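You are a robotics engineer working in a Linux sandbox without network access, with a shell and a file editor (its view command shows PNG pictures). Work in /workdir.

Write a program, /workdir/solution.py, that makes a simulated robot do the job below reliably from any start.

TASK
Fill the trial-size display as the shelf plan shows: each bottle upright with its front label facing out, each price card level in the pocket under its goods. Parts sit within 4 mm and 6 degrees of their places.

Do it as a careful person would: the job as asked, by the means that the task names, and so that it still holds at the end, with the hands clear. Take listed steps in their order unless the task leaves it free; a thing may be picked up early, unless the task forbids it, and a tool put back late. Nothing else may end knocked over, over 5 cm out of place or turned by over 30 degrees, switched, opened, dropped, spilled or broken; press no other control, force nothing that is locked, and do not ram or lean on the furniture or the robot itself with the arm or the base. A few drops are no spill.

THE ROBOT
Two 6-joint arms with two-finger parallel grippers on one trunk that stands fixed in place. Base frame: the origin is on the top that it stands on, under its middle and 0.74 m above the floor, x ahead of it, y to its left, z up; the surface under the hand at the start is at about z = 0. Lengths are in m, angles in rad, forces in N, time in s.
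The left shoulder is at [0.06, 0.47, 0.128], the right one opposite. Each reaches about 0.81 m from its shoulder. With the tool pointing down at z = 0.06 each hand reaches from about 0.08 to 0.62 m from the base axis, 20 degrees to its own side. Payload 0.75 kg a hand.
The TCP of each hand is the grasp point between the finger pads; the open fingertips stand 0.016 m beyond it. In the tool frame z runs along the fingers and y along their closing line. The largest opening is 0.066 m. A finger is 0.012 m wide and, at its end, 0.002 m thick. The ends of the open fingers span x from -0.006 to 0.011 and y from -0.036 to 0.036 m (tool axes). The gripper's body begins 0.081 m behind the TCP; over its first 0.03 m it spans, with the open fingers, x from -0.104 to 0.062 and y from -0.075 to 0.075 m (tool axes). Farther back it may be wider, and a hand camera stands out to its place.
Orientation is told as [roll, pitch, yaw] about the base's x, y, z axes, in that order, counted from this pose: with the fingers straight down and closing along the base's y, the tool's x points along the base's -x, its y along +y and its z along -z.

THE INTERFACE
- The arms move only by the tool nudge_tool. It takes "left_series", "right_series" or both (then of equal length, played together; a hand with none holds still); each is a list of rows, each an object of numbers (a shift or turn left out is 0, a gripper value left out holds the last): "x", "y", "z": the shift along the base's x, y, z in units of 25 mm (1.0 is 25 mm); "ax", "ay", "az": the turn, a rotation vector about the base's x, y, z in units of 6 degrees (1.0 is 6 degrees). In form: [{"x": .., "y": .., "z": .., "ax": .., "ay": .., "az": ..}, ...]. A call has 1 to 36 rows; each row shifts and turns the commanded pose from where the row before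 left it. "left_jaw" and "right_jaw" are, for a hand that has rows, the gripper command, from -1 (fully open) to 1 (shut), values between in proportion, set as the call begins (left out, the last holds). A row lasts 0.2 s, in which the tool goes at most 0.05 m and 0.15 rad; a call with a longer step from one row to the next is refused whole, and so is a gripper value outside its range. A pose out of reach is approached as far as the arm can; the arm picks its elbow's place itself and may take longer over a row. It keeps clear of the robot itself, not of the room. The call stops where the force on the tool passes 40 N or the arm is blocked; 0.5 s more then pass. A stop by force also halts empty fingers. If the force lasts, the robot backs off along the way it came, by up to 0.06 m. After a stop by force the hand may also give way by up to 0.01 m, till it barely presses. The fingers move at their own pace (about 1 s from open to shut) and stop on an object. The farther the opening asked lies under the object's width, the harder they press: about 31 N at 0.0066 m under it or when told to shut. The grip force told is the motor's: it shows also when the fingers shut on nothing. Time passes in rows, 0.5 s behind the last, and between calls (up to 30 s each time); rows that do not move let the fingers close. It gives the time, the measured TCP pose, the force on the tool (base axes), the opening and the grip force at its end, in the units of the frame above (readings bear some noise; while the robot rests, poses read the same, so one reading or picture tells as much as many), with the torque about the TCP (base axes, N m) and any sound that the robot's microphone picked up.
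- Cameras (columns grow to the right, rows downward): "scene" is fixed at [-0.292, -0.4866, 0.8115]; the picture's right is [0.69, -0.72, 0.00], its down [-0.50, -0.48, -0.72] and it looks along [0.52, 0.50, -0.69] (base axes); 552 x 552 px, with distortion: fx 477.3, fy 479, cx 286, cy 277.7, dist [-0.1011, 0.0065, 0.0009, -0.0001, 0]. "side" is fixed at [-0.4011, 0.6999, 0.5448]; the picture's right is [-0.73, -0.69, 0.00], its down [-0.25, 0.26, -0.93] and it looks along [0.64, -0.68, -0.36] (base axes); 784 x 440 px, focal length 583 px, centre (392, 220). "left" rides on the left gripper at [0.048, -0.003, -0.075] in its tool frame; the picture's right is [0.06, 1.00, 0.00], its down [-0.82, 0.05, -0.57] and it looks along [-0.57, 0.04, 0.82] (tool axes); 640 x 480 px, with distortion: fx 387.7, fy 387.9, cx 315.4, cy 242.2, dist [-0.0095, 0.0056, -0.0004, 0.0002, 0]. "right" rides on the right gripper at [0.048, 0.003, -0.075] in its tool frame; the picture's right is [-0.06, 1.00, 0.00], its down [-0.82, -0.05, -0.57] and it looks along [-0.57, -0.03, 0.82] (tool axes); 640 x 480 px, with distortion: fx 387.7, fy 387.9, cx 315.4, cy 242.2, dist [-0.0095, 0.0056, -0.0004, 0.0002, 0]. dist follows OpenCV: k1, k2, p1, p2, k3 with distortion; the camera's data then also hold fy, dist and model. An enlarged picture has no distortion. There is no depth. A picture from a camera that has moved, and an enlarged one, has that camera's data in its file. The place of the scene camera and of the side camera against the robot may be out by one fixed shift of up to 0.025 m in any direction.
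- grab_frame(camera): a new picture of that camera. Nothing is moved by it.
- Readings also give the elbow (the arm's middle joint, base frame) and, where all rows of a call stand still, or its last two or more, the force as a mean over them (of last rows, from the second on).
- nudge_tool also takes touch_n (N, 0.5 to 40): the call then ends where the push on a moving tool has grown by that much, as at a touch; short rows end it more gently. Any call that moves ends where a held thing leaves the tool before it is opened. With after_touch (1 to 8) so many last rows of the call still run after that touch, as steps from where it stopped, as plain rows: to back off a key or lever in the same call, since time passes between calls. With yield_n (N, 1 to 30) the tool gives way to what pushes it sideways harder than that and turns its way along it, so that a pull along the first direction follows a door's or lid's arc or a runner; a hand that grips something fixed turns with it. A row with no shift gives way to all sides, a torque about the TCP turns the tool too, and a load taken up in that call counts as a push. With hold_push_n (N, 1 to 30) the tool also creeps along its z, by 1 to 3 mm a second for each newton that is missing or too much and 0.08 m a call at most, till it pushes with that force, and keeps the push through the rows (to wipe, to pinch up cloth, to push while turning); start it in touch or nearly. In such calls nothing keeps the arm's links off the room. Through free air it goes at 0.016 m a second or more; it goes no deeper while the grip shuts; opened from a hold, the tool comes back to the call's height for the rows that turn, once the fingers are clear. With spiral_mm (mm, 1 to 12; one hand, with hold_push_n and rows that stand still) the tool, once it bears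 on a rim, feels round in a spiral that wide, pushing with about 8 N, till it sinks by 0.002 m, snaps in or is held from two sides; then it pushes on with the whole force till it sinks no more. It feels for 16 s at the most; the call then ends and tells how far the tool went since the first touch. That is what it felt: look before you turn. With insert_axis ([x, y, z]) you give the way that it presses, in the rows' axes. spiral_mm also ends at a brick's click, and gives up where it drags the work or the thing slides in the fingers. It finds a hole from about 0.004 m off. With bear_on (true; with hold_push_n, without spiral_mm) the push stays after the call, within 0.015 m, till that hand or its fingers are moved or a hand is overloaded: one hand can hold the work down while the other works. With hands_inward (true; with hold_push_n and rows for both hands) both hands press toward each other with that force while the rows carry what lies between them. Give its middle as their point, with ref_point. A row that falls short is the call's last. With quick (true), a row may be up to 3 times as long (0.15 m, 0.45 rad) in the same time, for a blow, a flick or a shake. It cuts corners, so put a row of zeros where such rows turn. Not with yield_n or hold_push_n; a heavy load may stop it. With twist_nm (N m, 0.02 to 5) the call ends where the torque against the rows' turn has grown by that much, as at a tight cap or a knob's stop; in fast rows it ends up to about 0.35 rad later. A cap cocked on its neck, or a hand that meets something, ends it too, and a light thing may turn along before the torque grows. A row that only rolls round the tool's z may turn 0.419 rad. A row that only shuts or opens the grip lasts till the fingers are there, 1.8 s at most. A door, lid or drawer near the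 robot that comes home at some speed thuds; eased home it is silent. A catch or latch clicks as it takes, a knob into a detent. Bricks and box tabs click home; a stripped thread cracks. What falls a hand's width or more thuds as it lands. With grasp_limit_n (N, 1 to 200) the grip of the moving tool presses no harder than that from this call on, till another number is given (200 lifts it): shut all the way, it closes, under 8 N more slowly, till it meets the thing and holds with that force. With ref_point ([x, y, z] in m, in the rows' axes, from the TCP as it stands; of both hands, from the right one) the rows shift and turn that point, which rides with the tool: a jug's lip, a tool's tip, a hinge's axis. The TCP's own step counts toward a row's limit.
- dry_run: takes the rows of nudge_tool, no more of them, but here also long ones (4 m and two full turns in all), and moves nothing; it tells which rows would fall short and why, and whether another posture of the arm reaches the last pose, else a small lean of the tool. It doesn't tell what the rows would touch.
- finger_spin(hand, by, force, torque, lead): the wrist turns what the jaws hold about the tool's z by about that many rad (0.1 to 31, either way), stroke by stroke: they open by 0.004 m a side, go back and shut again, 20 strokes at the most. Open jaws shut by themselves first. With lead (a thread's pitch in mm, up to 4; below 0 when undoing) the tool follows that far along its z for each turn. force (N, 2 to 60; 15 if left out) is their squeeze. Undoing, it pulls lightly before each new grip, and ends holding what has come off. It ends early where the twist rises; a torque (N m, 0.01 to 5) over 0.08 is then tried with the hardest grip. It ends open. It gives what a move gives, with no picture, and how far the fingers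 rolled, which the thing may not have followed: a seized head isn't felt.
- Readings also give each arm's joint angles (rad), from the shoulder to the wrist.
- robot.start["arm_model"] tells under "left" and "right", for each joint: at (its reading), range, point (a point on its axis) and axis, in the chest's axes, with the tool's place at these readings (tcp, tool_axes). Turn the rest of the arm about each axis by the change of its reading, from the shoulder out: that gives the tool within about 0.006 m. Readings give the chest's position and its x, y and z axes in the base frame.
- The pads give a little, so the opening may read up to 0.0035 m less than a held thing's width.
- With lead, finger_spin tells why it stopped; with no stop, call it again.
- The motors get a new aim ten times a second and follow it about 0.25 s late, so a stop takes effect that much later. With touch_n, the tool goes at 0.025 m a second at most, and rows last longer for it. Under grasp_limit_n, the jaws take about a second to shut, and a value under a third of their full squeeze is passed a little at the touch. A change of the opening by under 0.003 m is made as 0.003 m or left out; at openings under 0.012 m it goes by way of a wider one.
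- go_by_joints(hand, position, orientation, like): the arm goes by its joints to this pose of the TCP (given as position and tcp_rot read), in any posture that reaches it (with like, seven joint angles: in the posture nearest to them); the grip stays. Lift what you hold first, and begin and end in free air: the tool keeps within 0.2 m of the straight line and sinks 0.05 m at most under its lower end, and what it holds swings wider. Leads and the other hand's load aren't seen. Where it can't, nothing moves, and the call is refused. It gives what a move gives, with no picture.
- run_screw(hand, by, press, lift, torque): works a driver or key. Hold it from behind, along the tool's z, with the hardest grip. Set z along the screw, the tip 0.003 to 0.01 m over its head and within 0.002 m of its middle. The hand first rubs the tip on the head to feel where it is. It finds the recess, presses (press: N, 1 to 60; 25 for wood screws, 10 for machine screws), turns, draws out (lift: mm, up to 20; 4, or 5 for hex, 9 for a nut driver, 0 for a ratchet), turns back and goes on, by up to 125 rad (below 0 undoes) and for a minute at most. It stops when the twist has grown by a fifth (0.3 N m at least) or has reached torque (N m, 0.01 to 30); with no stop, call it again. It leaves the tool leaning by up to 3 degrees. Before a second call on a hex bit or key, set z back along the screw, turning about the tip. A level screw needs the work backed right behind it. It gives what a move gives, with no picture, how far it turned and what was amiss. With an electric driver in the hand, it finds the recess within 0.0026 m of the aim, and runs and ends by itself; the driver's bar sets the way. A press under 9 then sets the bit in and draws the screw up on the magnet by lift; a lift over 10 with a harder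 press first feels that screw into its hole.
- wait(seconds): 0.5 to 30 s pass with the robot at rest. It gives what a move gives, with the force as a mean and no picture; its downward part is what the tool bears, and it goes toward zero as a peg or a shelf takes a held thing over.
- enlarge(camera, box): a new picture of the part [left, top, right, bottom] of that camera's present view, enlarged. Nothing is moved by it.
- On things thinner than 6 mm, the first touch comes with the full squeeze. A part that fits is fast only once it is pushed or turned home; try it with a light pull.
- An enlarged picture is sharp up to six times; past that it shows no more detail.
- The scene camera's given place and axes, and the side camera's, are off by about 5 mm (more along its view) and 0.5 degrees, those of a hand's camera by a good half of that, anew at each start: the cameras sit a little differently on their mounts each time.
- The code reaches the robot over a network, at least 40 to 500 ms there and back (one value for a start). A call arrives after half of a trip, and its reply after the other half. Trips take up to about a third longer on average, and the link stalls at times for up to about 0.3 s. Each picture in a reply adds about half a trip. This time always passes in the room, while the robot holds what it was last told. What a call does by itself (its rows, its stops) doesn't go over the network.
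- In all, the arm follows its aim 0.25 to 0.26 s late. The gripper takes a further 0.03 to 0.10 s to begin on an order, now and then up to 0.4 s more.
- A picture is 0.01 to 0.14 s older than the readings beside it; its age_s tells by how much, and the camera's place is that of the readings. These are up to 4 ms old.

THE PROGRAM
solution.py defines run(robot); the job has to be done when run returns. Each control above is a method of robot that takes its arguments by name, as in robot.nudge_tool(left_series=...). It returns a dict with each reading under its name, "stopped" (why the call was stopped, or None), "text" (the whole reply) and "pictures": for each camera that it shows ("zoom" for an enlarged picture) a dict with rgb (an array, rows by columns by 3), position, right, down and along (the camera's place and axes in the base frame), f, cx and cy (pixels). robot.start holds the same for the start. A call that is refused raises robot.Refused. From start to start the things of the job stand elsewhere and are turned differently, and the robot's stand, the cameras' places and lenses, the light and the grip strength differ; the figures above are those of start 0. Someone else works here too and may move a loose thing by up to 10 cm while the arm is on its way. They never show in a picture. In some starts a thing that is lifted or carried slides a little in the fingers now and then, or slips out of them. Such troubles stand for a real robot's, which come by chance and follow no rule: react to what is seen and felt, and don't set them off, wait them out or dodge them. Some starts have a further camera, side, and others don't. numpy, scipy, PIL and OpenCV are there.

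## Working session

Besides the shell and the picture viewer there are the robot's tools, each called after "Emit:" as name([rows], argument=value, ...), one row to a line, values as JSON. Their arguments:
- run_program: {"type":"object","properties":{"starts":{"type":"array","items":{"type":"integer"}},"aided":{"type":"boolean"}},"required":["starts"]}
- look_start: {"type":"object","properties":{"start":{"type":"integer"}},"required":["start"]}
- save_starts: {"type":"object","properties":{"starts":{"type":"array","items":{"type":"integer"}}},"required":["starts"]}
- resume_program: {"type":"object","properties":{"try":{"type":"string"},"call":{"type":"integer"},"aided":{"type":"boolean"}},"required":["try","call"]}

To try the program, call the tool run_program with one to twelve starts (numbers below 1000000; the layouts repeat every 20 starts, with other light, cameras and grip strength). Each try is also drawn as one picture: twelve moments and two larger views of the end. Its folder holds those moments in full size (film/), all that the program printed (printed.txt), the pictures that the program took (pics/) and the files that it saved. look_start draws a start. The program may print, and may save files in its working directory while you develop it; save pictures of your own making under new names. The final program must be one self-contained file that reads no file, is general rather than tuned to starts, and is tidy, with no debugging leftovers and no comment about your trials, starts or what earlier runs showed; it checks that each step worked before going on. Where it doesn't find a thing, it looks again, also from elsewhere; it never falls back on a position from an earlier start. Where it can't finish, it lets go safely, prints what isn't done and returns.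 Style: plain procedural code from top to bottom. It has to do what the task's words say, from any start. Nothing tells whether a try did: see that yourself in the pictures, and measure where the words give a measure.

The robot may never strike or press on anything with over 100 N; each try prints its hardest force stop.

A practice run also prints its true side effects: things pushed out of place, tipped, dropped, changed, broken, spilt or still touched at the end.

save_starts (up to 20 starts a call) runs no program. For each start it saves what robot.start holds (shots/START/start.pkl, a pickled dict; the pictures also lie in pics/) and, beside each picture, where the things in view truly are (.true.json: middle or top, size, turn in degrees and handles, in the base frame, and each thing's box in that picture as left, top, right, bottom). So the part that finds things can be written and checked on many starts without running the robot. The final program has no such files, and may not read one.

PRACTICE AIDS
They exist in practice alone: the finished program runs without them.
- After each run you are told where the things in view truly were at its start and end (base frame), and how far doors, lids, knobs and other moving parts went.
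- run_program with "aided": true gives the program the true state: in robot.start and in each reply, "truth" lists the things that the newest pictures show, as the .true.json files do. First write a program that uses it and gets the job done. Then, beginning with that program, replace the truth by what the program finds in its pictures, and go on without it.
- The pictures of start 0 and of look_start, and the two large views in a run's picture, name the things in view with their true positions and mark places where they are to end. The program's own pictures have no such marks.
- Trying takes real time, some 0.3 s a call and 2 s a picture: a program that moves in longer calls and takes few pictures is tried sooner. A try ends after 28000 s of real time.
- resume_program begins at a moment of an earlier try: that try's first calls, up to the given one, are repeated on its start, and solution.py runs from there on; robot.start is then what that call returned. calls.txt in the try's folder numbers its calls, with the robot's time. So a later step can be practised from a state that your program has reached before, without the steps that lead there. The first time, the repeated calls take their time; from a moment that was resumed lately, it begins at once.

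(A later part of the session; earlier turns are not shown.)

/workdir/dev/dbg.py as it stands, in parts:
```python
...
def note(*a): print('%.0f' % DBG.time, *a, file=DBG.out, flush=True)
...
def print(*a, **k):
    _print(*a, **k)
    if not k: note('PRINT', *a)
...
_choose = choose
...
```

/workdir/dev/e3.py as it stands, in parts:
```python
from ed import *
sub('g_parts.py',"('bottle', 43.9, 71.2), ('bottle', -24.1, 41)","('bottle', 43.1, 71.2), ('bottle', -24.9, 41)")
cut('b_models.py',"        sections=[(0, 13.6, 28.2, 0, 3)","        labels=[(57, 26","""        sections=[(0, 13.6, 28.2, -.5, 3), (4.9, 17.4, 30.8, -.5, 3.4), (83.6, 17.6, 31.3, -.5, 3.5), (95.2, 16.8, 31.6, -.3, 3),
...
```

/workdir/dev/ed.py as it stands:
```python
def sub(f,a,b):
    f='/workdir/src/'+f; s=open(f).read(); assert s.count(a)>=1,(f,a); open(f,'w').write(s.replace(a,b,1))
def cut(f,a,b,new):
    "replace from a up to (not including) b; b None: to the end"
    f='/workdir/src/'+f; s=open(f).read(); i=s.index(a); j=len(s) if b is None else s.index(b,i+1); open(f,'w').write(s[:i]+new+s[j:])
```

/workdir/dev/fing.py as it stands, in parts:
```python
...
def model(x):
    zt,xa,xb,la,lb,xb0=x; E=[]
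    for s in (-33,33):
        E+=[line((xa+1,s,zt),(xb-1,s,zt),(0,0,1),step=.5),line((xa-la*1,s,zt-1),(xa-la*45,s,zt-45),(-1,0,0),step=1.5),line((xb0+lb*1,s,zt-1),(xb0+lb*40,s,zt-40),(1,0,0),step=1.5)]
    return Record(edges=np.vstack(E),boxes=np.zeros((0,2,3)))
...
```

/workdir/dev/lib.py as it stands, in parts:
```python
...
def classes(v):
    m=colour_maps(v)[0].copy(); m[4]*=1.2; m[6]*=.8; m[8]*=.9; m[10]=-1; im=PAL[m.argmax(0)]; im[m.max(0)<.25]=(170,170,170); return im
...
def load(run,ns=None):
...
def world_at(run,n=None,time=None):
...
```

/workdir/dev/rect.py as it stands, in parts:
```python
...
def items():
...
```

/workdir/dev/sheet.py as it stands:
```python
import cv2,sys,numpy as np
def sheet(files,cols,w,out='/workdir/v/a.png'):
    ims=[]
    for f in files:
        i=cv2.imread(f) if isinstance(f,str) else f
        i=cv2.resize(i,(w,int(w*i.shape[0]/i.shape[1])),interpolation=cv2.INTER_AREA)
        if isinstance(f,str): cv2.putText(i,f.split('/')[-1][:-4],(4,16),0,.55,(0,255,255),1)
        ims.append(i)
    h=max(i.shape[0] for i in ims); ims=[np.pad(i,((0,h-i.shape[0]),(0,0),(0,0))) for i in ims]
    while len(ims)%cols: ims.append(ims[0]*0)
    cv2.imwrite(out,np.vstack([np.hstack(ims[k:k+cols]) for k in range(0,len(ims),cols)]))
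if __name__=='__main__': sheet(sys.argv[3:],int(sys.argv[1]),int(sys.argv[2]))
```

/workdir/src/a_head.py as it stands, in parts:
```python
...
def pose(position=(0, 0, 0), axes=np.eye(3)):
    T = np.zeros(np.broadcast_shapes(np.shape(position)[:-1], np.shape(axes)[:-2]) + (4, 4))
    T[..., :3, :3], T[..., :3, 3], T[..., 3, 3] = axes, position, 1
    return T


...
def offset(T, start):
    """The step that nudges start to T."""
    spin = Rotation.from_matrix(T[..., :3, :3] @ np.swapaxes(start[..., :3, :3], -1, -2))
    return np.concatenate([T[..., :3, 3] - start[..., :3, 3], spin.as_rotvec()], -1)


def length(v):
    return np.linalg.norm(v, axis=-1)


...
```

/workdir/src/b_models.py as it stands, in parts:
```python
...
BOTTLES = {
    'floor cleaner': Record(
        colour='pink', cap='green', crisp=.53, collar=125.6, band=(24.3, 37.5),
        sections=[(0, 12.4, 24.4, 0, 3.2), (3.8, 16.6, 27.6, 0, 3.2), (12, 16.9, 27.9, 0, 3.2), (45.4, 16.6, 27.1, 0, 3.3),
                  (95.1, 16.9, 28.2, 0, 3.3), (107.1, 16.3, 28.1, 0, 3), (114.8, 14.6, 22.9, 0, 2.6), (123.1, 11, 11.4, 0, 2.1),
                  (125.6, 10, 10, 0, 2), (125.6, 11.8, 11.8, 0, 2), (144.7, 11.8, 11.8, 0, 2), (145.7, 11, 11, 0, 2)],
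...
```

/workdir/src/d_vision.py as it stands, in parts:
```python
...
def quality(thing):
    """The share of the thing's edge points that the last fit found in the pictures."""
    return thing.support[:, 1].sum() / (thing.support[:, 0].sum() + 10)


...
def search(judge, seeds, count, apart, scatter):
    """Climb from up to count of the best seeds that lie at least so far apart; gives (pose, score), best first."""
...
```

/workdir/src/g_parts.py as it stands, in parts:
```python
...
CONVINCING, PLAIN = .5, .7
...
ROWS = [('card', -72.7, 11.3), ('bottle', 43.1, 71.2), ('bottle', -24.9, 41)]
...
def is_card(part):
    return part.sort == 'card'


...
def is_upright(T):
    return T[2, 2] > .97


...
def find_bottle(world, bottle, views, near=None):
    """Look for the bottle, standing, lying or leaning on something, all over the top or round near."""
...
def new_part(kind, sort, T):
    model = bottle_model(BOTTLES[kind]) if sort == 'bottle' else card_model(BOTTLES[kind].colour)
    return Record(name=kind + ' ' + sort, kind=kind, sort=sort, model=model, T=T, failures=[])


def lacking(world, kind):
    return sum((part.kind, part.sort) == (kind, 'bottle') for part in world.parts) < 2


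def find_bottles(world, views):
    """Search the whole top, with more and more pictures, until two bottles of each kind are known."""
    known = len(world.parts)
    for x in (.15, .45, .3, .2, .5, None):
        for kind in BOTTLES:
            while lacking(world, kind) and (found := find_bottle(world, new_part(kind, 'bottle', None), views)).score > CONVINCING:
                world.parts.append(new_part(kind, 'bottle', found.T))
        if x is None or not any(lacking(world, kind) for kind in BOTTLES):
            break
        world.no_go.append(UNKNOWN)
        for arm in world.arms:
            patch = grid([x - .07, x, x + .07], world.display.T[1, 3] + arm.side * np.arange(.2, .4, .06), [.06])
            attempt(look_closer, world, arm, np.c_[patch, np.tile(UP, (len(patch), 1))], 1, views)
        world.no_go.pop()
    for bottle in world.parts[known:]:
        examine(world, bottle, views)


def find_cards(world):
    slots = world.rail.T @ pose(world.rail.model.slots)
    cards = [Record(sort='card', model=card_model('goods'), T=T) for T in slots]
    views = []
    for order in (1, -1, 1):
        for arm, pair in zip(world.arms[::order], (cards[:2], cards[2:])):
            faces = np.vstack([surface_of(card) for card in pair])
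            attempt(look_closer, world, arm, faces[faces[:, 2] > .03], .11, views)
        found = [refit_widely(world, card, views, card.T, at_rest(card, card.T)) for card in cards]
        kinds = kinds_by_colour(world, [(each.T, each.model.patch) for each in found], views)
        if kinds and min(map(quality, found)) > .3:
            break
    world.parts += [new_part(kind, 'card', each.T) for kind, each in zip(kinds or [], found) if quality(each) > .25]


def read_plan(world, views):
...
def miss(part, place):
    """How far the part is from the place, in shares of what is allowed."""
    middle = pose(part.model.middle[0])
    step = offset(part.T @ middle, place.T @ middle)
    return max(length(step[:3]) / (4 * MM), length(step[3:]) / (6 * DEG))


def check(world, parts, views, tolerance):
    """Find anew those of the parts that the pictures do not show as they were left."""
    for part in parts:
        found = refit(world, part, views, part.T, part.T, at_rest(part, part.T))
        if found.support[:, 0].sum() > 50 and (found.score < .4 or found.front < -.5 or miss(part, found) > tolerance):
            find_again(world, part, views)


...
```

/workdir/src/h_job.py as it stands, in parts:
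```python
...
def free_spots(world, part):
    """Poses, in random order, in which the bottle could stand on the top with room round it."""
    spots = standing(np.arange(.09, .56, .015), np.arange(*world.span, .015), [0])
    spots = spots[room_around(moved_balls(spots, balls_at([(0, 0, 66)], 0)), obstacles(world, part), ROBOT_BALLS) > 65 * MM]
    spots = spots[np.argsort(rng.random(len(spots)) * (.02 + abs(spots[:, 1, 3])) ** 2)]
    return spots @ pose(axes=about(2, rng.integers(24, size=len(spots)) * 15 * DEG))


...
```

```bash
cd /workdir/dev && cat > c1.py <<'E'
from lib import *
ims=[]
for run,n in [a.split(':') for a in sys.argv[1:]]:
    n=int(n); v=load(run,[n])[n]
    a=cv2.resize(v.rgb[...,::-1],(480,360)); b=cv2.resize(classes(v),(480,360),interpolation=cv2.INTER_NEAREST); ims.append(cv2.vconcat([a,b]))
cv2.imwrite('/workdir/v/a.png',cv2.hconcat(ims))
E
python3 c1.py 026_start180:270 026_start180:301 026_start180:273
```

```text
(no output)
```

View /workdir/v/a.png

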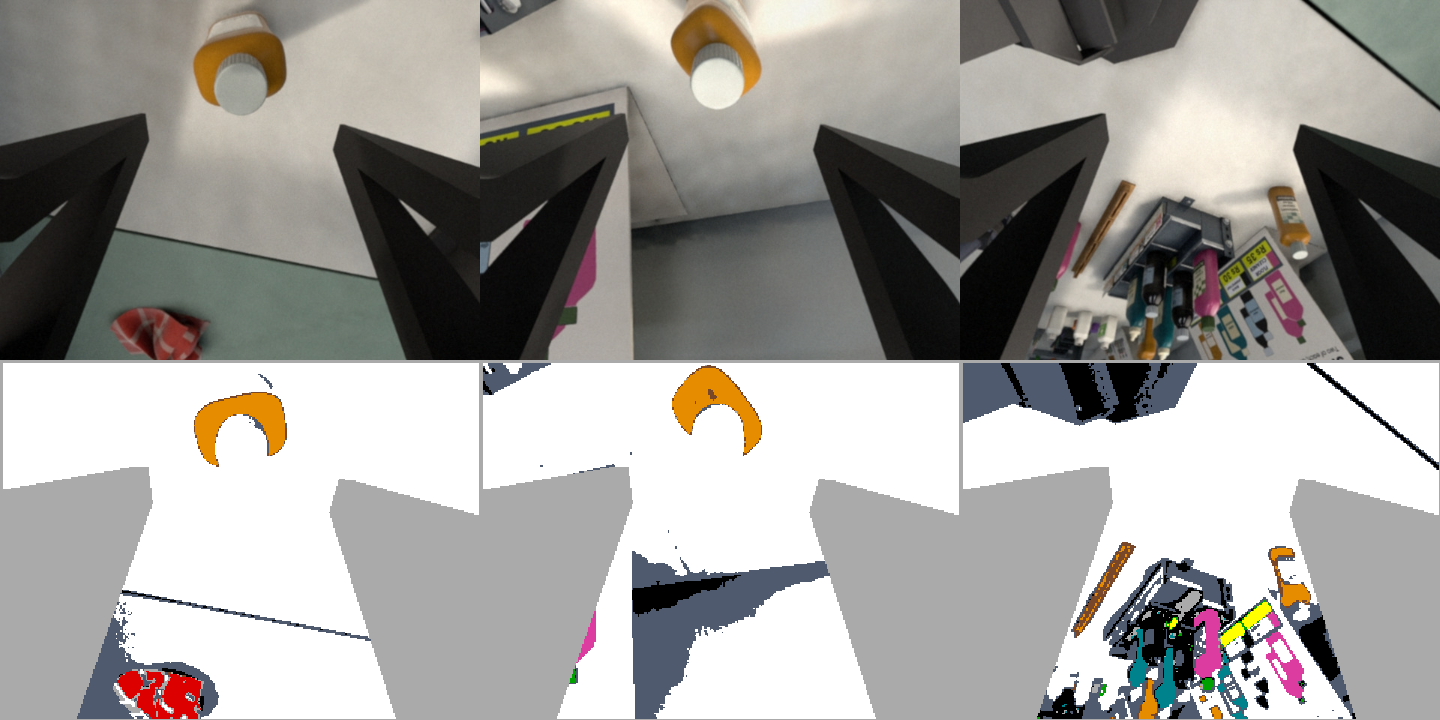

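```bash
cd /workdir && cat runs/02[1-6]*/log.txt | grep "^[0-9]* *locate" | python3 -c "
import sys,re
import numpy as np
rows=[]
for l in sys.stdin:
    m=re.search(r'locate (\w+).*?(bottle|card) im\S+ score (\S+) q (\S+) col (\S+).*err \[([^\]]*)\] yaw (\S+) truetilt (\d+) moved \[([^\]]*)\]',l)
    if not m: continue
    s=float(m[3]); e=np.array(m[6].split(),float); mv=np.array(m[9].split(),float)
    if s<.53: rows.append((s,m[1],m[2],m[4],m[5],e,m[7],m[8],np.linalg.norm(mv[:3]).round(1),l.split(']')[-1].strip()))
for r in sorted(rows,key=lambda r:r[0]): print(*r)
" | cut -c1-150 | awk 'NR%1==0' | tail -60
```

```text
0.05 bathroom bottle 0.15 -0.24 [-22.6  49.3  58.1] 37 90 19.3 sc27/209 ri10/104 le43/202 si0/0
0.08 bathroom bottle 0.14 -0.19 [-70.6 154.3 -90. ] 117 0 4.5 sc0/0 ri2/67 le0/0 si52/87 le2/92 ri10/162 le1/87
0.16 bathroom bottle 0.18 -0.18 [-70.5 150.2 -78. ] -131 0 2.3 sc0/0 ri13/93 le0/0 si59/109 le4/132 ri16/165
0.28 bathroom bottle 0.30 0.02 [-1.  -0.9  0.7] -5 0 0.6 sc10/32 ri0/0 le11/51 si45/131
0.28 bathroom bottle 0.17 0.12 [ -9.1 -28.   20. ] -3 24 2.7 sc23/187 ri49/152 le15/184 si38/195
0.28 bathroom bottle 0.17 0.06 [-130.5  151.7  -77.3] 90 0 34.7 sc48/158 ri0/58 le0/0 si31/189 le20/178
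0.32 toilet bottle 0.23 0.17 [ 3.1 -1.   0.1] 1 91 1.5 sc0/0 ri0/0 le4/12 si10/41
0.33 bathroom bottle 0.18 0.26 [-5.8 -2.3 -0.6] 1 24 33.4 sc18/165 ri29/184 le27/184 si42/200 ri46/187
0.34 toilet bottle 0.30 -0.10 [-0.2 -1.5  1.1] -1 0 0.8 sc1/11 ri0/0 le17/49 si34/107
0.34 bathroom bottle 0.43 -0.09 [-1.7 -0.8  0.9] -1 0 1.7 sc31/67 ri0/0 le0/0 si20/44
0.35 toilet bottle 0.35 -0.03 [ -3.4 -52.6   1. ] -93 0 52.4 sc14/31 ri0/0 le2/7 si0/0
0.37 bathroom bottle 0.47 -0.07 [0.9 0.  1.3] -0 0 0.7 sc29/54 ri0/0 le0/0 si20/42
0.38 bathroom bottle 0.18 0.25 [-6.7 -0.6 -0.7] 7 24 32.8 sc21/179 ri31/182 le23/190 si45/199 ri39/187 le39/187
0.39 disinfectant card 0.34 -0.15 [-2.4  3.8 -3.9] 0 2 6.6 sc7/52 ri69/192 le79/199 si66/198
0.4 bathroom bottle 0.34 0.21 [3.5 2.1 1.2] -3 0 3.4 sc0/0 ri0/0 le0/0 si41/112
0.4 floor bottle 0.33 0.19 [ 15.7 -69.   37.4] 65 0 122.2 sc9/18 ri0/0 le0/0 si0/0
0.4 floor card 0.37 -0.04 [-3.5 -0.8 -2. ] -1 2 4.6 sc79/208 ri77/210 le77/210 si19/52
0.41 bathroom bottle 0.35 0.14 [-70.8 151.  -82.8] -102 0 2.3 sc0/0 ri5/75 le0/0 si63/109
0.42 floor card 0.40 0.01 [ 0.6 -0.5  0.4] 0 2 2.0 sc97/246 ri19/52 le23/52 si23/52
0.42 floor card 0.39 -0.00 [ 0.5 -0.3  0.2] 0 2 1.8 sc96/246 ri18/52 le22/52 si24/52
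0.43 bathroom bottle 0.20 0.31 [-5.9 -2.2 -0.3] -0 24 32.9 sc18/167 ri30/188 le28/184 si43/200 ri45/189 le32/188 ri58/157
0.44 disinfectant card 0.38 0.06 [-0.   1.2 -4.6] 1 2 4.1 sc22/52 ri37/85 le78/247 si107/245
0.44 bathroom card 0.41 0.00 [-0.  -0.  -1.3] 0 2 0.9 le25/52
0.45 bathroom card 0.38 -0.17 [-2.1  2.6 -3.6] 0 2 5.6 sc29/52 ri63/192 le75/192 si70/192
0.47 floor card 0.36 -0.13 [-2.6 -0.3 -3.5] -1 2 4.8 sc78/195 ri63/207 le69/206 si32/52
0.48 bathroom bottle 0.40 0.25 [-32.7 -67.1   0.9] -19 0 73.9 sc20/42 ri0/0 le0/0 si0/0
0.48 floor card 0.45 0.06 [-1.2 -0.2 -3.3] 1 2 2.9 le24/52 sc58/124
0.49 floor card 0.47 0.25 [ 0.1 -0.2 -1.8] 0 2 1.0 le24/48 sc41/84
0.49 bathroom bottle 0.44 0.21 [-0.6  0.9  1.5] 0 0 1.0 le64/136
0.5 floor card 0.46 0.06 [-0.5 -0.1 -2.8] 1 2 2.6 le24/52 sc70/144
0.5 disinfectant card 0.47 0.00 [-0.3 -0.1 -0.8] 0 2 0.6 le29/52
0.5 floor card 0.48 0.16 [ 0.1 -0.5 -1.6] 0 2 1.4 le26/50 sc42/85
0.5 toilet bottle 0.30 0.35 [ 0.3 -0.9  2.5] -2 91 2.8 ri20/28 sc20/79 si9/48
0.5 disinfectant card 0.45 0.03 [ 0.2 -0.6  0. ] 0 2 1.3 le18/50 si123/256
0.5 bathroom bottle 0.48 0.15 [0.7 0.8 1.2] -3 0 1.0 le60/116
0.51 disinfectant bottle 0.74 0.03 [ 0.5 -0.   1.8] -1 0 0.9 ri41/46
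0.51 floor card 0.48 0.09 [ 0.3 -0.4 -1.8] -0 2 1.2 le28/52 sc60/122
0.51 disinfectant card 0.47 0.04 [ 0.2 -0.5 -0.1] 0 2 1.3 le25/52 si124/257
```

```bash
cd /workdir && grep -c "" runs/026_start182/log.txt; grep -h "AGAIN\|PRINT" runs/019_*/log.txt runs/021_*/log.txt runs/022_*/log.txt runs/026_*/log.txt | grep -v "Recovering\|mem " | sed 's/^[0-9]* *//; s/\(floor\|toilet\|bathroom\) cleaner//; s/disinfectant//; s/in row [0-9]*//' | cut -c1-90 | sort | uniq -c | sort -rn; cat src/e_motion.py
```

```text
413
     60 AGAIN  bottle
     15 PRINT pick: the left arm stopped: out of reach
     13 PRINT pick: the  bottle is not where it was
     12 PRINT pick: toppled
     10 AGAIN  card
      4 PRINT Not done: the  bottle in the front row.
      3 PRINT pick: the left arm stopped: stopped  (left hand): the held thing left the tool; the 
      3 PRINT pick: the  card is not to be seen where it was
      2 PRINT pick: the  bottle is not to be seen where it was
      2 PRINT deliver: the  bottle does not go where it should
      1 PRINT pick: the right arm stopped: stopped  (right hand): the held thing left the tool; th
      1 PRINT let_go: out of the left arm's reach
      1 PRINT deliver: the left arm stopped: stopped  (left hand): the held thing left the tool; t
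      1 PRINT Not done: the  card in its pocket.


# ---------------------------------------------------------------- keeping clear

def chain(start, end, radii):
    """Balls of these radii (mm), evenly spread from start to end."""
    points = np.moveaxis(np.linspace(start, end, len(radii)), 0, -2)
    return np.concatenate([points, np.broadcast_to(np.array(radii)[:, None] * MM, points.shape[:-1] + (1,))], -1)


def moved_balls(T, balls):
    points = apply(T, balls[:, :3])
    return np.concatenate([points, np.broadcast_to(balls[:, 3:], points.shape[:-1] + (1,))], -1)


HAND_BALLS = np.vstack([balls_at(grid([-4, 19], np.linspace(-58, 58, 6), [-97]), 20),
                        balls_at([(-80, 0, -108), (-45, 0, -110), (50, 0, -84), (0, 0, -140)], [34, 28, 16, 38])])
ROBOT_BALLS = np.vstack([chain((0, 0, .02), (-.005, 0, .08), [58, 45]), chain((-.015, 0, .13), (-.14, 0, .63), [30] * 12),
                         *[chain(shoulder * [1, 1, -.2], shoulder, [115, 70, 60]) for shoulder in SHOULDERS.values()]])


def hand_balls(gap):
    fingers = [(x, side * (gap / 2 / MM + y), z, radius) for side in (-1, 1)
               for x, y, z, radius in ((4, 1.5, 11, 5.5), (5, 2.5, 1, 8), (5, 4, -14, 11), (6, 7, -34, 15), (7, 11, -60, 20))]
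    return np.vstack([np.array(fingers) * MM, HAND_BALLS])


def arm_balls(arm, q, gap):
    elbow, wrist, _ = elbow_and_wrist(arm.name, q + arm.errors[:6])
    links = chain(wrist + arm.errors[6:9], elbow + arm.errors[6:9], [48, 45, 38, 32, 35, 45, 68])
    return np.concatenate([moved_balls(true_tool(arm, q), hand_balls(gap)), links], -2)


def robot_balls(arms):
    balls = [ROBOT_BALLS]
    for arm in arms:
        shoulder, q = SHOULDERS[arm.name] + arm.errors[6:9], arm.q + arm.errors[:6]
        corner = shoulder + about(2, q[0]) @ about(1, q[1]) @ (UPPER_ARM * UP)
        balls += [arm_balls(arm, arm.q, arm.gap), chain(shoulder, corner, [40, 38, 36, 36, 36, 36, 40, 50])]
    return np.vstack(balls)


def room_around(balls, boxes, others):
    """For each set of balls, its least distance from the top, from the boxes and from the other balls."""
    frames, corners = boxes
    flat = balls.reshape(-1, 4).astype(np.float32)
    nearest = flat[:, 2].copy()
    for frame, (low, high) in zip(frames.astype(np.float32), corners.astype(np.float32)):
        local = frame[:3, :3] @ flat[:, :3].T + frame[:3, 3:]
        outside = np.maximum(np.maximum(low[:, None] - local, local - high[:, None]), 0)
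        nearest = np.minimum(nearest, np.sqrt((outside * outside).sum(0)))
    others = others.astype(np.float32)
    for first in range(0, len(flat), 10000):
        part = slice(first, first + 10000)
        squares = (flat[part, :3] ** 2).sum(1)[:, None] - 2 * flat[part, :3] @ others[:, :3].T + (others[:, :3] ** 2).sum(1)
        nearest[part] = np.minimum(nearest[part], (np.sqrt(abs(squares)) - others[:, 3]).min(1))
    return (nearest - flat[:, 3]).reshape(balls.shape[:-1]).min(-1)


def solids(world, but=None):
    return [thing for thing in world.fixtures + world.parts if thing is not but]


def obstacles(world, but=None):
    return box_set(solids(world, but) + world.no_go)


def clearance(world, arm, q):
    """How much room the arm and what it holds would have at each of these joint readings."""
    balls = arm_balls(arm, q, arm.gap)
    if arm.held:
        balls = np.concatenate([balls, moved_balls(true_tool(arm, q) @ arm.grip, arm.held.model.balls)], -2)
    return room_around(balls, obstacles(world, arm.held), robot_balls([other_arm(world, arm)]))


def other_arm(world, arm):
    return world.arms[world.arms[0] is arm]


def play(q):
    """How far the joints are from the ends of their ranges."""
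    return np.minimum(q - JOINT_RANGES[:, 0], JOINT_RANGES[:, 1] - q).min(-1)


def joint_line(start, end):
    return np.linspace(start, end, int(length((end - start) * LEVERS) / .012) + 3)


def toll(room):
    """How many times its length a way counts where it leaves this much room."""
    return 1 + (1.3 * MARGIN / np.maximum(room, 2 * MM)) ** 3


def waypoints(arm, ends, count):
    """Joint readings, scattered over the space between and round these two, through which a way might lead."""
    tools = true_tool(arm, ends)
    low, high = tools[:, :3, 3].min(0) - (.22, .12, .03), tools[:, :3, 3].max(0) + (.08, .12, .2)
    between = true_tool(arm, ends[0] + rng.random((count, 1)) * (ends[1] - ends[0]))
    between[:, :3, 3] = rng.uniform(low, high, (count, 3))
    close = [nudged(tool, rng.normal(size=(count // 12, 6)) * [.025, .025, .025, .06, .06, .1] + [0, 0, .04, 0, 0, 0]) for tool in tools]
    above = [raised(tool, np.arange(.02, .2, .02)) for tool in tools]
    q = readings_for(arm, np.vstack([nudged(between, rng.normal(size=(count, 6)) * [0, 0, 0, .2, .2, .25]), *close, *above]))
    return q[play(q) > 0]


def cheapest_way(nodes, pairs, guesses, cost, hop):
    """The cheapest way from the first node to the second over these pairs, whose guessed costs are checked as needed."""
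    costs, checked = dict(zip(map(tuple, np.sort(pairs)), guesses)), set()
    for _ in range(400):
        graph = csr_matrix((np.fromiter(costs.values(), float) + hop, np.transpose(list(costs))), (len(nodes),) * 2)
        distances, previous = dijkstra(graph, False, 1, return_predecessors=True)
        if distances[0] > 1e5:
            break
        way = [0]
        while way[-1] != 1:
            way.append(previous[way[-1]])
        fresh = {(min(pair), max(pair)) for pair in zip(way, way[1:])} - checked
        if not fresh:
            return nodes[way]
        costs.update({pair: cost(*nodes[list(pair)]) for pair in fresh})
        checked |= fresh
    return None


def route(world, arm, goal):
    """Joint readings that lead from where the arm is to goal, by a way that is short and roomy."""
    ends = np.array([arm.q, goal])
    room = clearance(world, arm, ends)
    if room[1] < -6 * MM or play(goal) < -.1:
        raise Trouble('the %s arm cannot get there' % arm.name)

    def least(q, margin, widening):
        return np.minimum((room - 2 * MM + widening * length((q[:, None] - ends) * LEVERS)).min(1), margin)

    def cost(start, end):
        q = joint_line(start, end)
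        gaps = clearance(world, arm, q)
        return length((end - start) * LEVERS) * toll(gaps).mean() + 1e6 * (gaps < least(q, 6 * MM, .05)).any()

    direct = joint_line(*ends)
    if (clearance(world, arm, direct) > least(direct, 2 * MARGIN, .3)).all():
        return [goal]
    for count in (2500, 6000, 12000):
        nodes = waypoints(arm, ends, count)
        gaps = clearance(world, arm, nodes)
        free = gaps > least(nodes, 6 * MM, .05)
        nodes, tolls = np.vstack([ends, nodes[free]]), toll(np.r_[room, gaps[free]])
        spans, neighbours = cKDTree(nodes * LEVERS).query(nodes * LEVERS, range(2, min(len(nodes), 16) + 1))
        pairs = np.column_stack([np.repeat(np.arange(len(nodes)), neighbours.shape[1]), neighbours.ravel()])
        way = cheapest_way(nodes, pairs, spans.ravel() * tolls[pairs].mean(1), cost, .005)
        if way is not None:
            way = np.vstack([ends, way[1:-1]])
            pairs = np.column_stack(np.triu_indices(len(way), 1))
            return cheapest_way(way, pairs, length((way[pairs[:, 0]] - way[pairs[:, 1]]) * LEVERS), cost, .08)[1:]
    raise Trouble('no free way for the %s arm' % arm.name)


# ---------------------------------------------------------------- moving

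def take_readings(world, reply):
    for arm in world.arms:
        arm.q, arm.gap = joints_for(arm.name, read_tool(reply, arm.name)), reply[arm.name + '_finger_gap']
        if arm.held:
            arm.held.T = true_tool(arm, arm.q) @ arm.grip


def command(world, arm, rows, **options):
    reply = world.robot.nudge_tool(**{arm.name + '_series': rows}, **options)
    take_readings(world, reply)
    if reply['stopped'] or any('out of reach' in key for key in reply):
        arm.aim, arm.sag = read_tool(reply, arm.name), USUAL_SAG
        raise Trouble('the %s arm stopped: %s' % (arm.name, reply['stopped'] or 'out of reach'))


def drive(world, arm, path, speed):
    """Ease the arm along these closely spaced joint readings, leading each joint by its sag and its friction."""
    tools = tool_for(arm.name, path)
    steps = offset(tools[1:], tools[:-1])
    marks = np.r_[0, np.cumsum(np.maximum(length(steps[:, :3]) / .032, length(steps[:, 3:]) / .1))]
    order = np.arange(int(marks[-1] / speed) + 3)
    shares = np.cumsum(np.minimum(np.minimum(order + 1, len(order) - order), 3))
    q, slack, aims, rows = arm.q, 0, [], []
    for mark in shares / shares[-1] * marks[-1]:
        last, q = q, np.array([np.interp(mark, marks, joint) for joint in path.T])
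        slack = np.clip(slack + (q - last) / .002, -1, 1)
        aims.append(q + arm.sag + FRICTION * slack)
    for aim in tool_for(arm.name, np.array(aims + aims[-1:] * 3 + [q + arm.sag])):
        step, arm.aim = offset(aim, arm.aim), aim
        parts = int(max(length(step[:3]) / .048, length(step[3:]) / .14)) + 1
        rows += [dict(zip(('x', 'y', 'z', 'ax', 'ay', 'az'), map(float, step / parts / ROW_UNITS)))] * parts
    for first in range(0, len(rows), 36):
        command(world, arm, rows[first:first + 36])
    arm.sag = np.clip(arm.sag + (q - arm.q) * np.clip(marks[-1] / 3, .55, .9), -.09, .09)


def travel(world, arm, T):
    arm.fix = pose()
    for q in route(world, arm, readings_for(arm, T)):
        path = np.linspace(arm.q, q, 40)
        drive(world, arm, path, np.clip(clearance(world, arm, path).min() / .035, .3, .7 if arm.held else .9))


def glide(world, arm, T, speed=.25):
    """Move the tool in a straight line."""
    now = true_tool(arm, arm.q)
    path = readings_for(arm, nudged(now, np.outer(np.linspace(0, 1, 12), offset(T, now))))
    if play(path[-1]) < min(-.12, play(arm.q)):
        raise Trouble('out of the %s arm\'s reach' % arm.name)
    drive(world, arm, path, speed)


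def settle(world, arm, T, within=.8 * MM):
    """Bring the tool to this pose, and correct what the soft joints leave over; it does not push on against something."""
    misses, sags = [], []
    for _ in range(6):
        misses.append(offset(T, true_tool(arm, arm.q)) * [1, 1, 1, .1, .1, .1])
        sags.append(arm.sag)
        if max(length(misses[-1].reshape(2, 3))) < within:
            break
        if len(misses) > 2 and length(misses[-1]) > 2 * MM and length(misses[-1] - misses[-3]) < .7 * MM:
            arm.sag = sags[-3]
            break
        glide(world, arm, T)


def set_fingers(world, arm, gap):
    command(world, arm, [{}] * 3, **{arm.name + '_jaw': float(1 - 2 * gap / OPEN)})
```

```bash
cd /workdir && cat src/a_head.py src/c_arms.py
```

```text
"""Fill the trial-size display as its shelf plan shows.

The program looks the top over with the hand cameras and fits models of the display, the plan, the
bottles and the cards to what it sees. The display also serves as the target on which the arms and
the cameras are calibrated. Bottles are carried by their caps and cards by their faces; each part
is measured in the hand before it is set down, and again after it was let go.
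"""
from itertools import compress, permutations
from types import SimpleNamespace as Record

import cv2
import numpy as np
from scipy.sparse import csr_matrix
from scipy.sparse.csgraph import dijkstra
from scipy.spatial import cKDTree
from scipy.spatial.transform import Rotation

MM = 1e-3
DEG = np.pi / 180
UP = np.array([0, 0, 1.0])
FINGERS_DOWN = np.diag([-1., 1, -1])
rng = np.random.default_rng(0)


class Trouble(Exception):
    """A step did not go as planned."""


def attempt(step, *arguments):
    """Do a step, and tell whether it went through."""
    try:
        step(*arguments)
    except Exception as trouble:
        print('%s: %s' % (step.__name__, trouble))
        return False
    return True


# ---------------------------------------------------------------- poses (4 x 4 matrices, or stacks of them)

def turn(vector):
    return Rotation.from_rotvec(vector).as_matrix()


def about(axis, angle):
    return turn(np.multiply.outer(angle, np.eye(3)[axis]))


def pointing(azimuth, pitch):
    """The tool's axes when the fingers lean by pitch from straight down toward azimuth."""
    return about(2, azimuth) @ about(1, -pitch) @ FINGERS_DOWN


def pose(position=(0, 0, 0), axes=np.eye(3)):
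    T = np.zeros(np.broadcast_shapes(np.shape(position)[:-1], np.shape(axes)[:-2]) + (4, 4))
    T[..., :3, :3], T[..., :3, 3], T[..., 3, 3] = axes, position, 1
    return T


def inverse(T):
    return np.linalg.inv(T)


def apply(T, points):
    return points @ np.swapaxes(T[..., :3, :3], -1, -2) + T[..., None, :3, 3]


def nudged(T, step):
    """T after a shift and a turn about its own origin, both in base axes."""
    return pose(T[..., :3, 3] + step[..., :3], turn(step[..., 3:]) @ T[..., :3, :3])


def raised(T, height):
    return pose(np.multiply.outer(height, UP)) @ T


def offset(T, start):
    """The step that nudges start to T."""
    spin = Rotation.from_matrix(T[..., :3, :3] @ np.swapaxes(start[..., :3, :3], -1, -2))
    return np.concatenate([T[..., :3, 3] - start[..., :3, 3], spin.as_rotvec()], -1)


def length(v):
    return np.linalg.norm(v, axis=-1)


def unit(v):
    return v / (length(v)[..., None] + 1e-12)


def grid(*axes):
    return np.stack(np.meshgrid(*axes, indexing='ij'), -1).reshape(-1, len(axes)).astype(float)


def heading(T):
    return np.arctan2(-T[..., 0, 1], T[..., 1, 1])


def spread(shift, height, tilt, yaw):
    """Covariance of a pose from its likely errors in mm and degrees."""
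    return np.diag(np.square([shift * MM, shift * MM, height * MM, tilt * DEG, tilt * DEG, yaw * DEG]))


# ---------------------------------------------------------------- the arms

SHOULDERS = {'left': np.array([.06, .47, .128]), 'right': np.array([.06, -.47, .128])}
UPPER_ARM, FOREARM, HAND = np.array([.06, 0, .3]), .3, .2
JOINT_RANGES = np.array([(-2.9, 2.9), (-1.7, 1.15), (.4, 2.95), (-2.7, 2.7), (.35, 2.1), (-2.85, 2.85)])
FLANGE = np.array([[0, 0, 1.], [0, 1, 0], [-1, 0, 0]])
OPEN = .066
# A finger and its root, each by two cross-sections in mm: z, extent in x, and extent outward from the pad.
FINGER_PIECES = [[(17, (-2.5, 10.5), (-.7, 3.5)), (-50, (-15, 27.5), (-.7, 21))], [(-49, (-15, 29), (0, 32)), (-72, (-15, 31), (0, 32))]]
ROW_UNITS = np.r_[[25 * MM] * 3, [6 * DEG] * 3]
FRICTION = np.array([1.5, 11, 5, 1.5, 2, 1.5]) * 1e-3
USUAL_SAG = np.array([0, -8, -10, 0, 0, 0]) * 1e-3
LEVERS = np.array([.45, .45, .4, .2, .25, .12])
MARGIN = 22 * MM
# Where the left hand looks the top over from: x, y from the display's middle, z, azimuth and pitch.
# The right hand does the mirror image.
LOOKOUTS = [(.16, .16, .35, -.2, -.15), (.4, .4, .34, -1.75, .1)]
INNERMOST = .16
# What is calibrated for each arm, by its likely size: the joints' offsets, the place of the arm's foot,
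# and the camera's pose on the hand.
LIKELY_ERRORS = np.r_[[.04] * 6, [.015, .015, .002], [.5 * MM] * 3, [.3 * DEG] * 3]


def elbow_and_wrist(name, q):
    upper = about(2, q[..., 0]) @ about(1, q[..., 1])
    fore = upper @ about(1, q[..., 2] - np.pi / 2)
    elbow = SHOULDERS[name] + upper @ UPPER_ARM
    return elbow, elbow + FOREARM * fore[..., 0], fore


def tool_for(name, q):
    _, wrist, fore = elbow_and_wrist(name, q)
    axes = fore @ about(0, q[..., 3]) @ about(1, q[..., 4]) @ about(0, q[..., 5]) @ FLANGE
    return pose(wrist + HAND * axes[..., 2], axes)


def joints_for(name, T):
    x, y, z = np.moveaxis(T[..., :3, 3] - HAND * T[..., :3, 2] - SHOULDERS[name], -1, 0)
    upper, bend, span = length(UPPER_ARM), np.arctan2(UPPER_ARM[0], UPPER_ARM[2]), np.sqrt(x * x + y * y + z * z)
    waist = np.arctan2(y, x)
    shoulder = np.arctan2(np.hypot(x, y), z) - bend - np.arccos(np.clip((upper ** 2 + span ** 2 - FOREARM ** 2) / (2 * upper * span), -1, 1))
    elbow = np.pi + bend - np.arccos(np.clip((upper ** 2 + FOREARM ** 2 - span ** 2) / (2 * upper * FOREARM), -1, 1))
    M = about(1, np.pi / 2 - shoulder - elbow) @ about(2, -waist) @ T[..., :3, :3] @ FLANGE.T
    return np.stack([waist, shoulder, elbow, np.arctan2(M[..., 1, 0], -M[..., 2, 0]),
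                     np.arccos(np.clip(M[..., 0, 0], -1, 1)), np.arctan2(M[..., 0, 1], M[..., 0, 2])], -1)


def true_tool(arm, q, errors=None):
    errors = arm.errors if errors is None else errors
    return arm.fix @ pose(errors[..., 6:9]) @ tool_for(arm.name, q + errors[..., :6])


def true_camera(arm, q, errors=None):
    errors = arm.errors if errors is None else errors
    return true_tool(arm, q, errors) @ nudged(arm.mount, errors[..., 9:])


def readings_for(arm, T):
    """The joint readings at which the tool truly has the pose T."""
    return joints_for(arm.name, inverse(arm.fix @ pose(arm.errors[6:9])) @ T) - arm.errors[:6]


def read_tool(reply, name):
    return pose(reply[name + '_position'], Rotation.from_euler('xyz', reply[name + '_tcp_rot']).as_matrix() @ FINGERS_DOWN)


def make_arm(start, name):
    T, gap = read_tool(start, name), start[name + '_finger_gap']
    q = joints_for(name, T)
    aim = tool_for(name, q + USUAL_SAG)
    if length(start[name + '_tcp_rot']) < .04:
        aim[:3, :3] = FINGERS_DOWN
    return Record(name=name, side=1 if name == 'left' else -1, q=q, aim=aim, gap=gap, sag=USUAL_SAG, held=None,
                  mount=inverse(T) @ make_view(start['pictures'][name]).T, errors=np.zeros(len(LIKELY_ERRORS)), fix=pose(), sightings=[])


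def take_bearings(arm, view):
    """Correct the arm's model, until it travels on, so that its camera is where this view was found to be."""
    arm.fix = view.T @ inverse(true_camera(arm, view.q)) @ arm.fix


def calibrate(arm):
    """Fit the arm's errors to all the camera poses that were measured against the display so far."""
    readings, seen, covariances = map(np.array, zip(*arm.sightings))
    arm.fix = pose()
    trials = np.vstack([0 * LIKELY_ERRORS, np.diag(LIKELY_ERRORS) / 100])
    weights = np.linalg.inv(covariances + spread(1, 1, .25, .25))
    for _ in range(4):
        told = true_camera(arm, np.repeat(readings, len(trials), 0), np.tile(arm.errors + trials, (len(seen), 1)))
        misses = offset(np.repeat(seen, len(trials), 0), told).reshape(len(seen), -1, 6)
        J, miss = (misses[:, :1] - misses[:, 1:]) * 100, misses[:, 0]
        pulls = J @ weights / (1 + np.einsum('ki,kij,kj->k', miss, weights, miss) / 40)[:, None, None]
        H = np.einsum('kai,kbi->ab', pulls, J) + np.eye(len(LIKELY_ERRORS))
        arm.errors = arm.errors + LIKELY_ERRORS * np.linalg.solve(H, np.einsum('kai,ki->a', pulls, miss) - arm.errors / LIKELY_ERRORS)
```

```bash
cd /workdir && grep -n "floor cleaner card\|FINAL\|INSPECT\|AGAIN floor" runs/025_start166/log.txt | sed 's/ sd \[[^]]*\]//; s/cleaner //; s/  */ /g; s/\[ /[/g; s/truetilt/tt/' | cut -c1-220 | tail -32; grep -h "survey" runs/02[1-6]*/log.txt | grep -vc side
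```

```text
36:192 held1 floor card im20-22 score 0.89 q 0.81 col 0.49 front 1.0 at [276.4 116.2 47.7] -0 tilt 0 | err [-0.3 0.3 0.2] yaw -0 tt 0 moved [-0. -0.4 -0.1 -0.1 0.1 0.1] ri12/16 sc157/191 le255/306
38:198 held1 floor card im23-25 score 0.88 q 0.79 col 0.49 front 1.0 at [276. 115.3 33. ] -0 tilt 0 | err [-0.8 0.4 0.5] yaw -0 tt 0 moved [0.5 -0. 0.2 -0. -0.2 -0. ] ri11/16 sc135/182 le259/305
42:215 locate floor card im26-28 score 0.86 q 0.77 col 0.49 front 1.0 at [275.9 117. 11. ] 0 tilt 0 | err [0.1 0.1 -0.5] yaw 0 tt 0 moved [-0.5 1.1 -0.3 -0.1 -0.2 0.1] ri40/44 sc135/201 le203/239
125:578 AGAIN floor bottle
167:762 AGAIN floor bottle
177:814 AGAIN floor bottle
228:1015 AGAIN floor bottle
260:1178 AGAIN floor bottle
480:2171 INSPECT
491:2214 inspect floor card im476-481 score 0.68 q 0.45 col -0.05 front 1.0 at [273.5 117.2 11.2] 0 tilt 5 | err [-0.8 0.2 -0.4] yaw 0 tt 3 moved [-2.4 0.2 0.2 0.3 5.6 0.3] le199/238 ri0/0 sc146/323 ri97/323 le120/323 si
492:2214 AGAIN floor card
493:2214 locate floor card im476-481 score 0.68 q 0.45 col -0.04 front 1.0 at [273.5 117.2 11.1] 0 tilt 5 | err [-0.8 0.3 -0.5] yaw 0 tt 3 moved [-2.3 0.2 0.1 0.2 5.6 0.2] le199/238 ri0/0 sc147/323 ri97/323 le120/323 si1
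494:2225 locate floor card im476-482 score 0.72 q 0.50 col 0.03 front 1.0 at [274.1 117.2 11.1] 0 tilt 5 | err [-0.5 0.3 -0.5] yaw 0 tt 3 moved [0.5 0. 0. 0.1 -0.6 0.1] le201/238 ri0/0 sc145/323 ri97/323 le118/323 si132/
498:2225 INSPECT
513:2292 inspect floor card im483-488 score 0.68 q 0.45 col -0.04 front 1.0 at [273.4 117.5 11.4] 1 tilt 6 | err [-0.8 0.5 -0.2] yaw 0 tt 3 moved [-0.6 0.3 0.3 0.1 0.8 0.1] le202/245 ri0/0 sc148/323 ri90/323 le124/323 si
517:2292 INSPECT
528:2330 inspect floor card im491-496 score 0.64 q 0.45 col -0.05 front 1.0 at [273.8 117.2 11.3] 0 tilt 5 | err [-0.5 0.4 -0.3] yaw 0 tt 3 moved [-0.3 -0. 0.2 -0.4 0.6 -0.4] le242/323 ri0/0 sc148/323 ri92/323 le120/323 
532:2330 INSPECT
543:2376 inspect floor card im497-502 score 0.64 q 0.45 col -0.07 front 1.0 at [273.7 117.1 11.2] 0 tilt 5 | err [-0.6 0.3 -0.4] yaw -0 tt 3 moved [-0.4 -0.1 0.1 -0.3 0.6 -0.5] le238/323 ri0/0 sc147/323 ri98/323 le120/32
546:2376 PRINT Not done: the floor card in its pocket.
548:2380 FINAL floor 0 tries 1 miss 0.81 [0.2 1. ] (0.038, 0.0, 3)
549:2380 FINAL floor 1 tries 7 miss 0.33 [0.7 -1. ] (0.145, 0.0, 0)
550:2380 FINAL floor 2 tries 1 miss 0.22 [-0.3 1. ] (0.115, 0.0, 0)
551:2380 FINAL disinfectant 0 tries 1 miss 0.33 [-0.8 1. ] (0.038, 0.0, 1)
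552:2380 FINAL disinfectant 1 tries 3 miss 0.21 [-1.3 0. ] (0.138, 0.0, 0)
553:2380 FINAL disinfectant 2 tries 1 miss 0.45 [-0.3 2. ] (0.108, 1.0, 0)
554:2380 FINAL toilet 0 tries 1 miss 0.47 [-0.8 0. ] (0.038, 0.0, 2)
555:2380 FINAL toilet 1 tries 1 miss 0.26 [0.7 -0. ] (0.147, 1.0, 0)
556:2380 FINAL toilet 2 tries 4 miss 0.32 [1.7 0. ] (0.117, 0.0, 0)
557:2380 FINAL bathroom 0 tries 1 miss 0.40 [0.2 1. ] (0.038, 0.0, 0)
558:2380 FINAL bathroom 1 tries 1 miss 0.26 [0.7 0. ] (0.145, 0.0, 0)
559:2380 FINAL bathroom 2 tries 0 miss 99.00 [68.7 0. ] (0.145, 0.0, 0)
2
```

```bash
cd /workdir && grep "survey" runs/0*/log.txt | grep -v side | cut -c1-200; ls shots | tr '\n' ' '; for s in shots/*; do ls $s/pics | grep -c side.png; done | tr '\n' ' '; cat dev/fault.py
```

```text
runs/024_start151/log.txt:48 survey [('scene', True), ('right', True), ('left', True), ('left', True), ('left', True), ('right', True), ('right', True)] [358.5  89.3] -0.1 [array([ 23.4,   5.1,   1.4,
runs/026_start180/log.txt:48 survey [('scene', True), ('right', True), ('left', True), ('left', True), ('left', True), ('right', True), ('right', True)] [346.4 -26.7] -0.0 [array([-10.7,   2.2,  -1.2,
0 1 10 11 12 13 14 15 16 17 18 19 2 3 4 5 6 7 8 9 1 1 1 1 1 1 1 1 1 1 1 1 1 1 1 1 1 1 1 1 

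# ======== fault injection
FR = np.random.default_rng(int(time.time() * 1e3) % 100000 + __import__('os').getpid())
FAULT = Record(topple=list(FR.permutation(list(BOTTLES))[:3]), moves=0)
_pick = pick
def pick(world, carry):
    _pick(world, carry)
    part, arm = carry.part, carry.arm
    if not is_card(part) and part.kind in FAULT.topple and not is_lying(carry.origin) and carry.origin[2, 3] < .02:
        foot = part.T[:3, 3]; tool = true_tool(arm, arm.q); best = None
        for az in FR.permutation(24) * 15 * DEG:
            d = np.array([np.cos(az), np.sin(az), 0])
            room = room_around(np.c_[(foot * [1, 1, 0] + .045 * UP) + np.outer([.05, .09, .13], d), [0] * 3][None], obstacles(world, part), ROBOT_BALLS)[0]
            top = tool[:3, 3]
            T = pose(top - .012 * UP, turn(np.cross(UP, d) * 24 * DEG) @ tool[:3, :3])
            q = readings_for(arm, T)
            if room > .04 and play(q) > .05 and clearance(world, arm, q[None])[0] > .004: best = T; break
        if best is not None:
            FAULT.topple.remove(part.kind); note('FAULT topple', part.name, az / DEG)
            glide(world, arm, best); arm.held = None; set_fingers(world, arm, OPEN); world.robot.wait(seconds=2); arm.held = part
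            raise Trouble('toppled')
```

```bash
cd /workdir/dev && python3 - <<'E'
from ed import *
sub('g_parts.py','''    """How far the part is from the place, in shares of what is allowed."""
    middle = pose(part.model.middle[0])
    step = offset(part.T @ middle, place.T @ middle)
''','''    """How far the part is from the place, in shares of what is allowed; a card's lean, which its pocket limits, counts half."""
    middle = pose(part.model.middle[0])
    step = offset(part.T @ middle, place.T @ middle) * [1, 1, 1, 1, .5 if is_card(part) else 1, 1]
''')
cut('g_parts.py','def lacking(','def find_bottles(','''def lacking(world, kind, sort):
    return sum((part.kind, part.sort) == (kind, sort) for part in world.parts) < sum(row[0] == sort for row in ROWS)


def add_lacking(world, sort, find, views):
    """Search these pictures for the parts of this sort that are not yet known."""
    for kind in BOTTLES:
        while lacking(world, kind, sort) and (found := find(world, new_part(kind, sort, None), views)).score > CONVINCING:
            world.parts.append(new_part(kind, sort, found.T))


''')
sub('g_parts.py','''        for kind in BOTTLES:
            while lacking(world, kind) and (found := find_bottle(world, new_part(kind, 'bottle', None), views)).score > CONVINCING:
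                world.parts.append(new_part(kind, 'bottle', found.T))
        if x is None or not any(lacking(world, kind) for kind in BOTTLES):''','''        add_lacking(world, 'bottle', find_bottle, views)
        if x is None or not any(lacking(world, kind, 'bottle') for kind in BOTTLES):''')
sub('g_parts.py','''for kind, each in zip(kinds or [], found) if quality(each) > .25]
''','''for kind, each in zip(kinds or [], found) if quality(each) > .25]
    add_lacking(world, 'card', find_card, views)
''')
sub('g_parts.py','''    find_bottles(world, views)
    check(world, world.parts''','''    find_bottles(world, views)
    add_lacking(world, 'card', find_card, views)
    check(world, world.parts''')
sub('g_parts.py','''def find_cards(world):
''','''def find_cards(world):
    """Look at the cards in the rail from close by, and tell them apart by their colour patches."""
''')
E
cat > noside.py <<'E'


# ======== no side camera, and bottles that are not where they are believed to be
FR = np.random.default_rng(int(time.time() * 1e3) % 100000 + __import__('os').getpid())
FAULT = Record(shifts=list(FR.permutation(list(BOTTLES))[:2]))
_choose2 = choose
def choose(world):
    c = _choose(world)
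    if c and not is_card(c.part) and c.part.kind in FAULT.shifts and is_upright(c.part.T) and c.part.T[2, 3] < .02:
        spots = free_spots(world, c.part); d = length(spots[:, :3, 3] - c.part.T[:3, 3]); spots = spots[(d > .025) & (d < .1)]
        if len(spots):
            FAULT.shifts.remove(c.part.kind); T = spots[FR.integers(len(spots))]
            note('FAULT shift', c.part.name, c.part.T[:3, 3] * 1e3, T[:3, 3] * 1e3); c.part.T = T
    return _choose2(world)
_run2 = run
def run(robot):
    robot.start['pictures'].pop('side', None)
    _run2(robot)
E
cat > s4.py <<'E'
from lib import *
# lost cards: search for each card in the given views
run,a,b=sys.argv[1:4]; a,b=int(a),int(b)
L=pickle.load(open(f'/workdir/runs/{run}/log.pkl','rb')); V=load(run,range(a,b+1)); w=world_at(run,n=b+1 if len(sys.argv)>4 else b)
for n,v in V.items(): v.T=L[n-1]['T1']; v.covariance=L[n-1]['cov1']
old={p.kind:p for p in w.parts if is_card(p)}
w.parts=[p for p in w.parts if not is_card(p)]
add_lacking(w,'card',find_card,list(V.values()))
for p in w.parts:
    if is_card(p): print(p.kind,offset(p.T,old[p.kind].T)*[1e3,1e3,1e3,57,57,57])
E
grep -n "slot\|INSPECT\|inspect floor cleaner card" ../runs/026_start193/log.txt | cut -c1-100 | head; grep -n "CARRY" ../runs/026_start193/log.txt | head -1;  grep -m1 "locate.*card" ../runs/026_start193/log.txt | cut -c1-100
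```

```text
335:1762 INSPECT
346:1819    inspect floor cleaner card im330-335 score 0.64 q 0.47 col 0.01 front 1.0 at [288.  220.
18:109 CARRY call 29 disinfectant card left cost 2.8 thick 1 [211.3 222.8   3.5] -> [289.9 130.4  11.3] az 90 pitch -0 cpu 0.0
132    locate disinfectant card im11-12 score 0.62 q 0.56 col 0.00 front 1.0 at [212.2 222.3   4.4] 
```

```bash
cd /workdir/dev && time python3 s4.py 026_start193 330 335; python3 s4.py 026_start193 1 10 x
```

```text
floor cleaner [-2.88  0.24  0.52 -0.18  1.44 -0.45]
toilet cleaner [ 0.23  0.67  0.3  -0.4  -1.79 -0.49]
real	0m5.721s
user	0m5.829s
sys	0m0.068s
```

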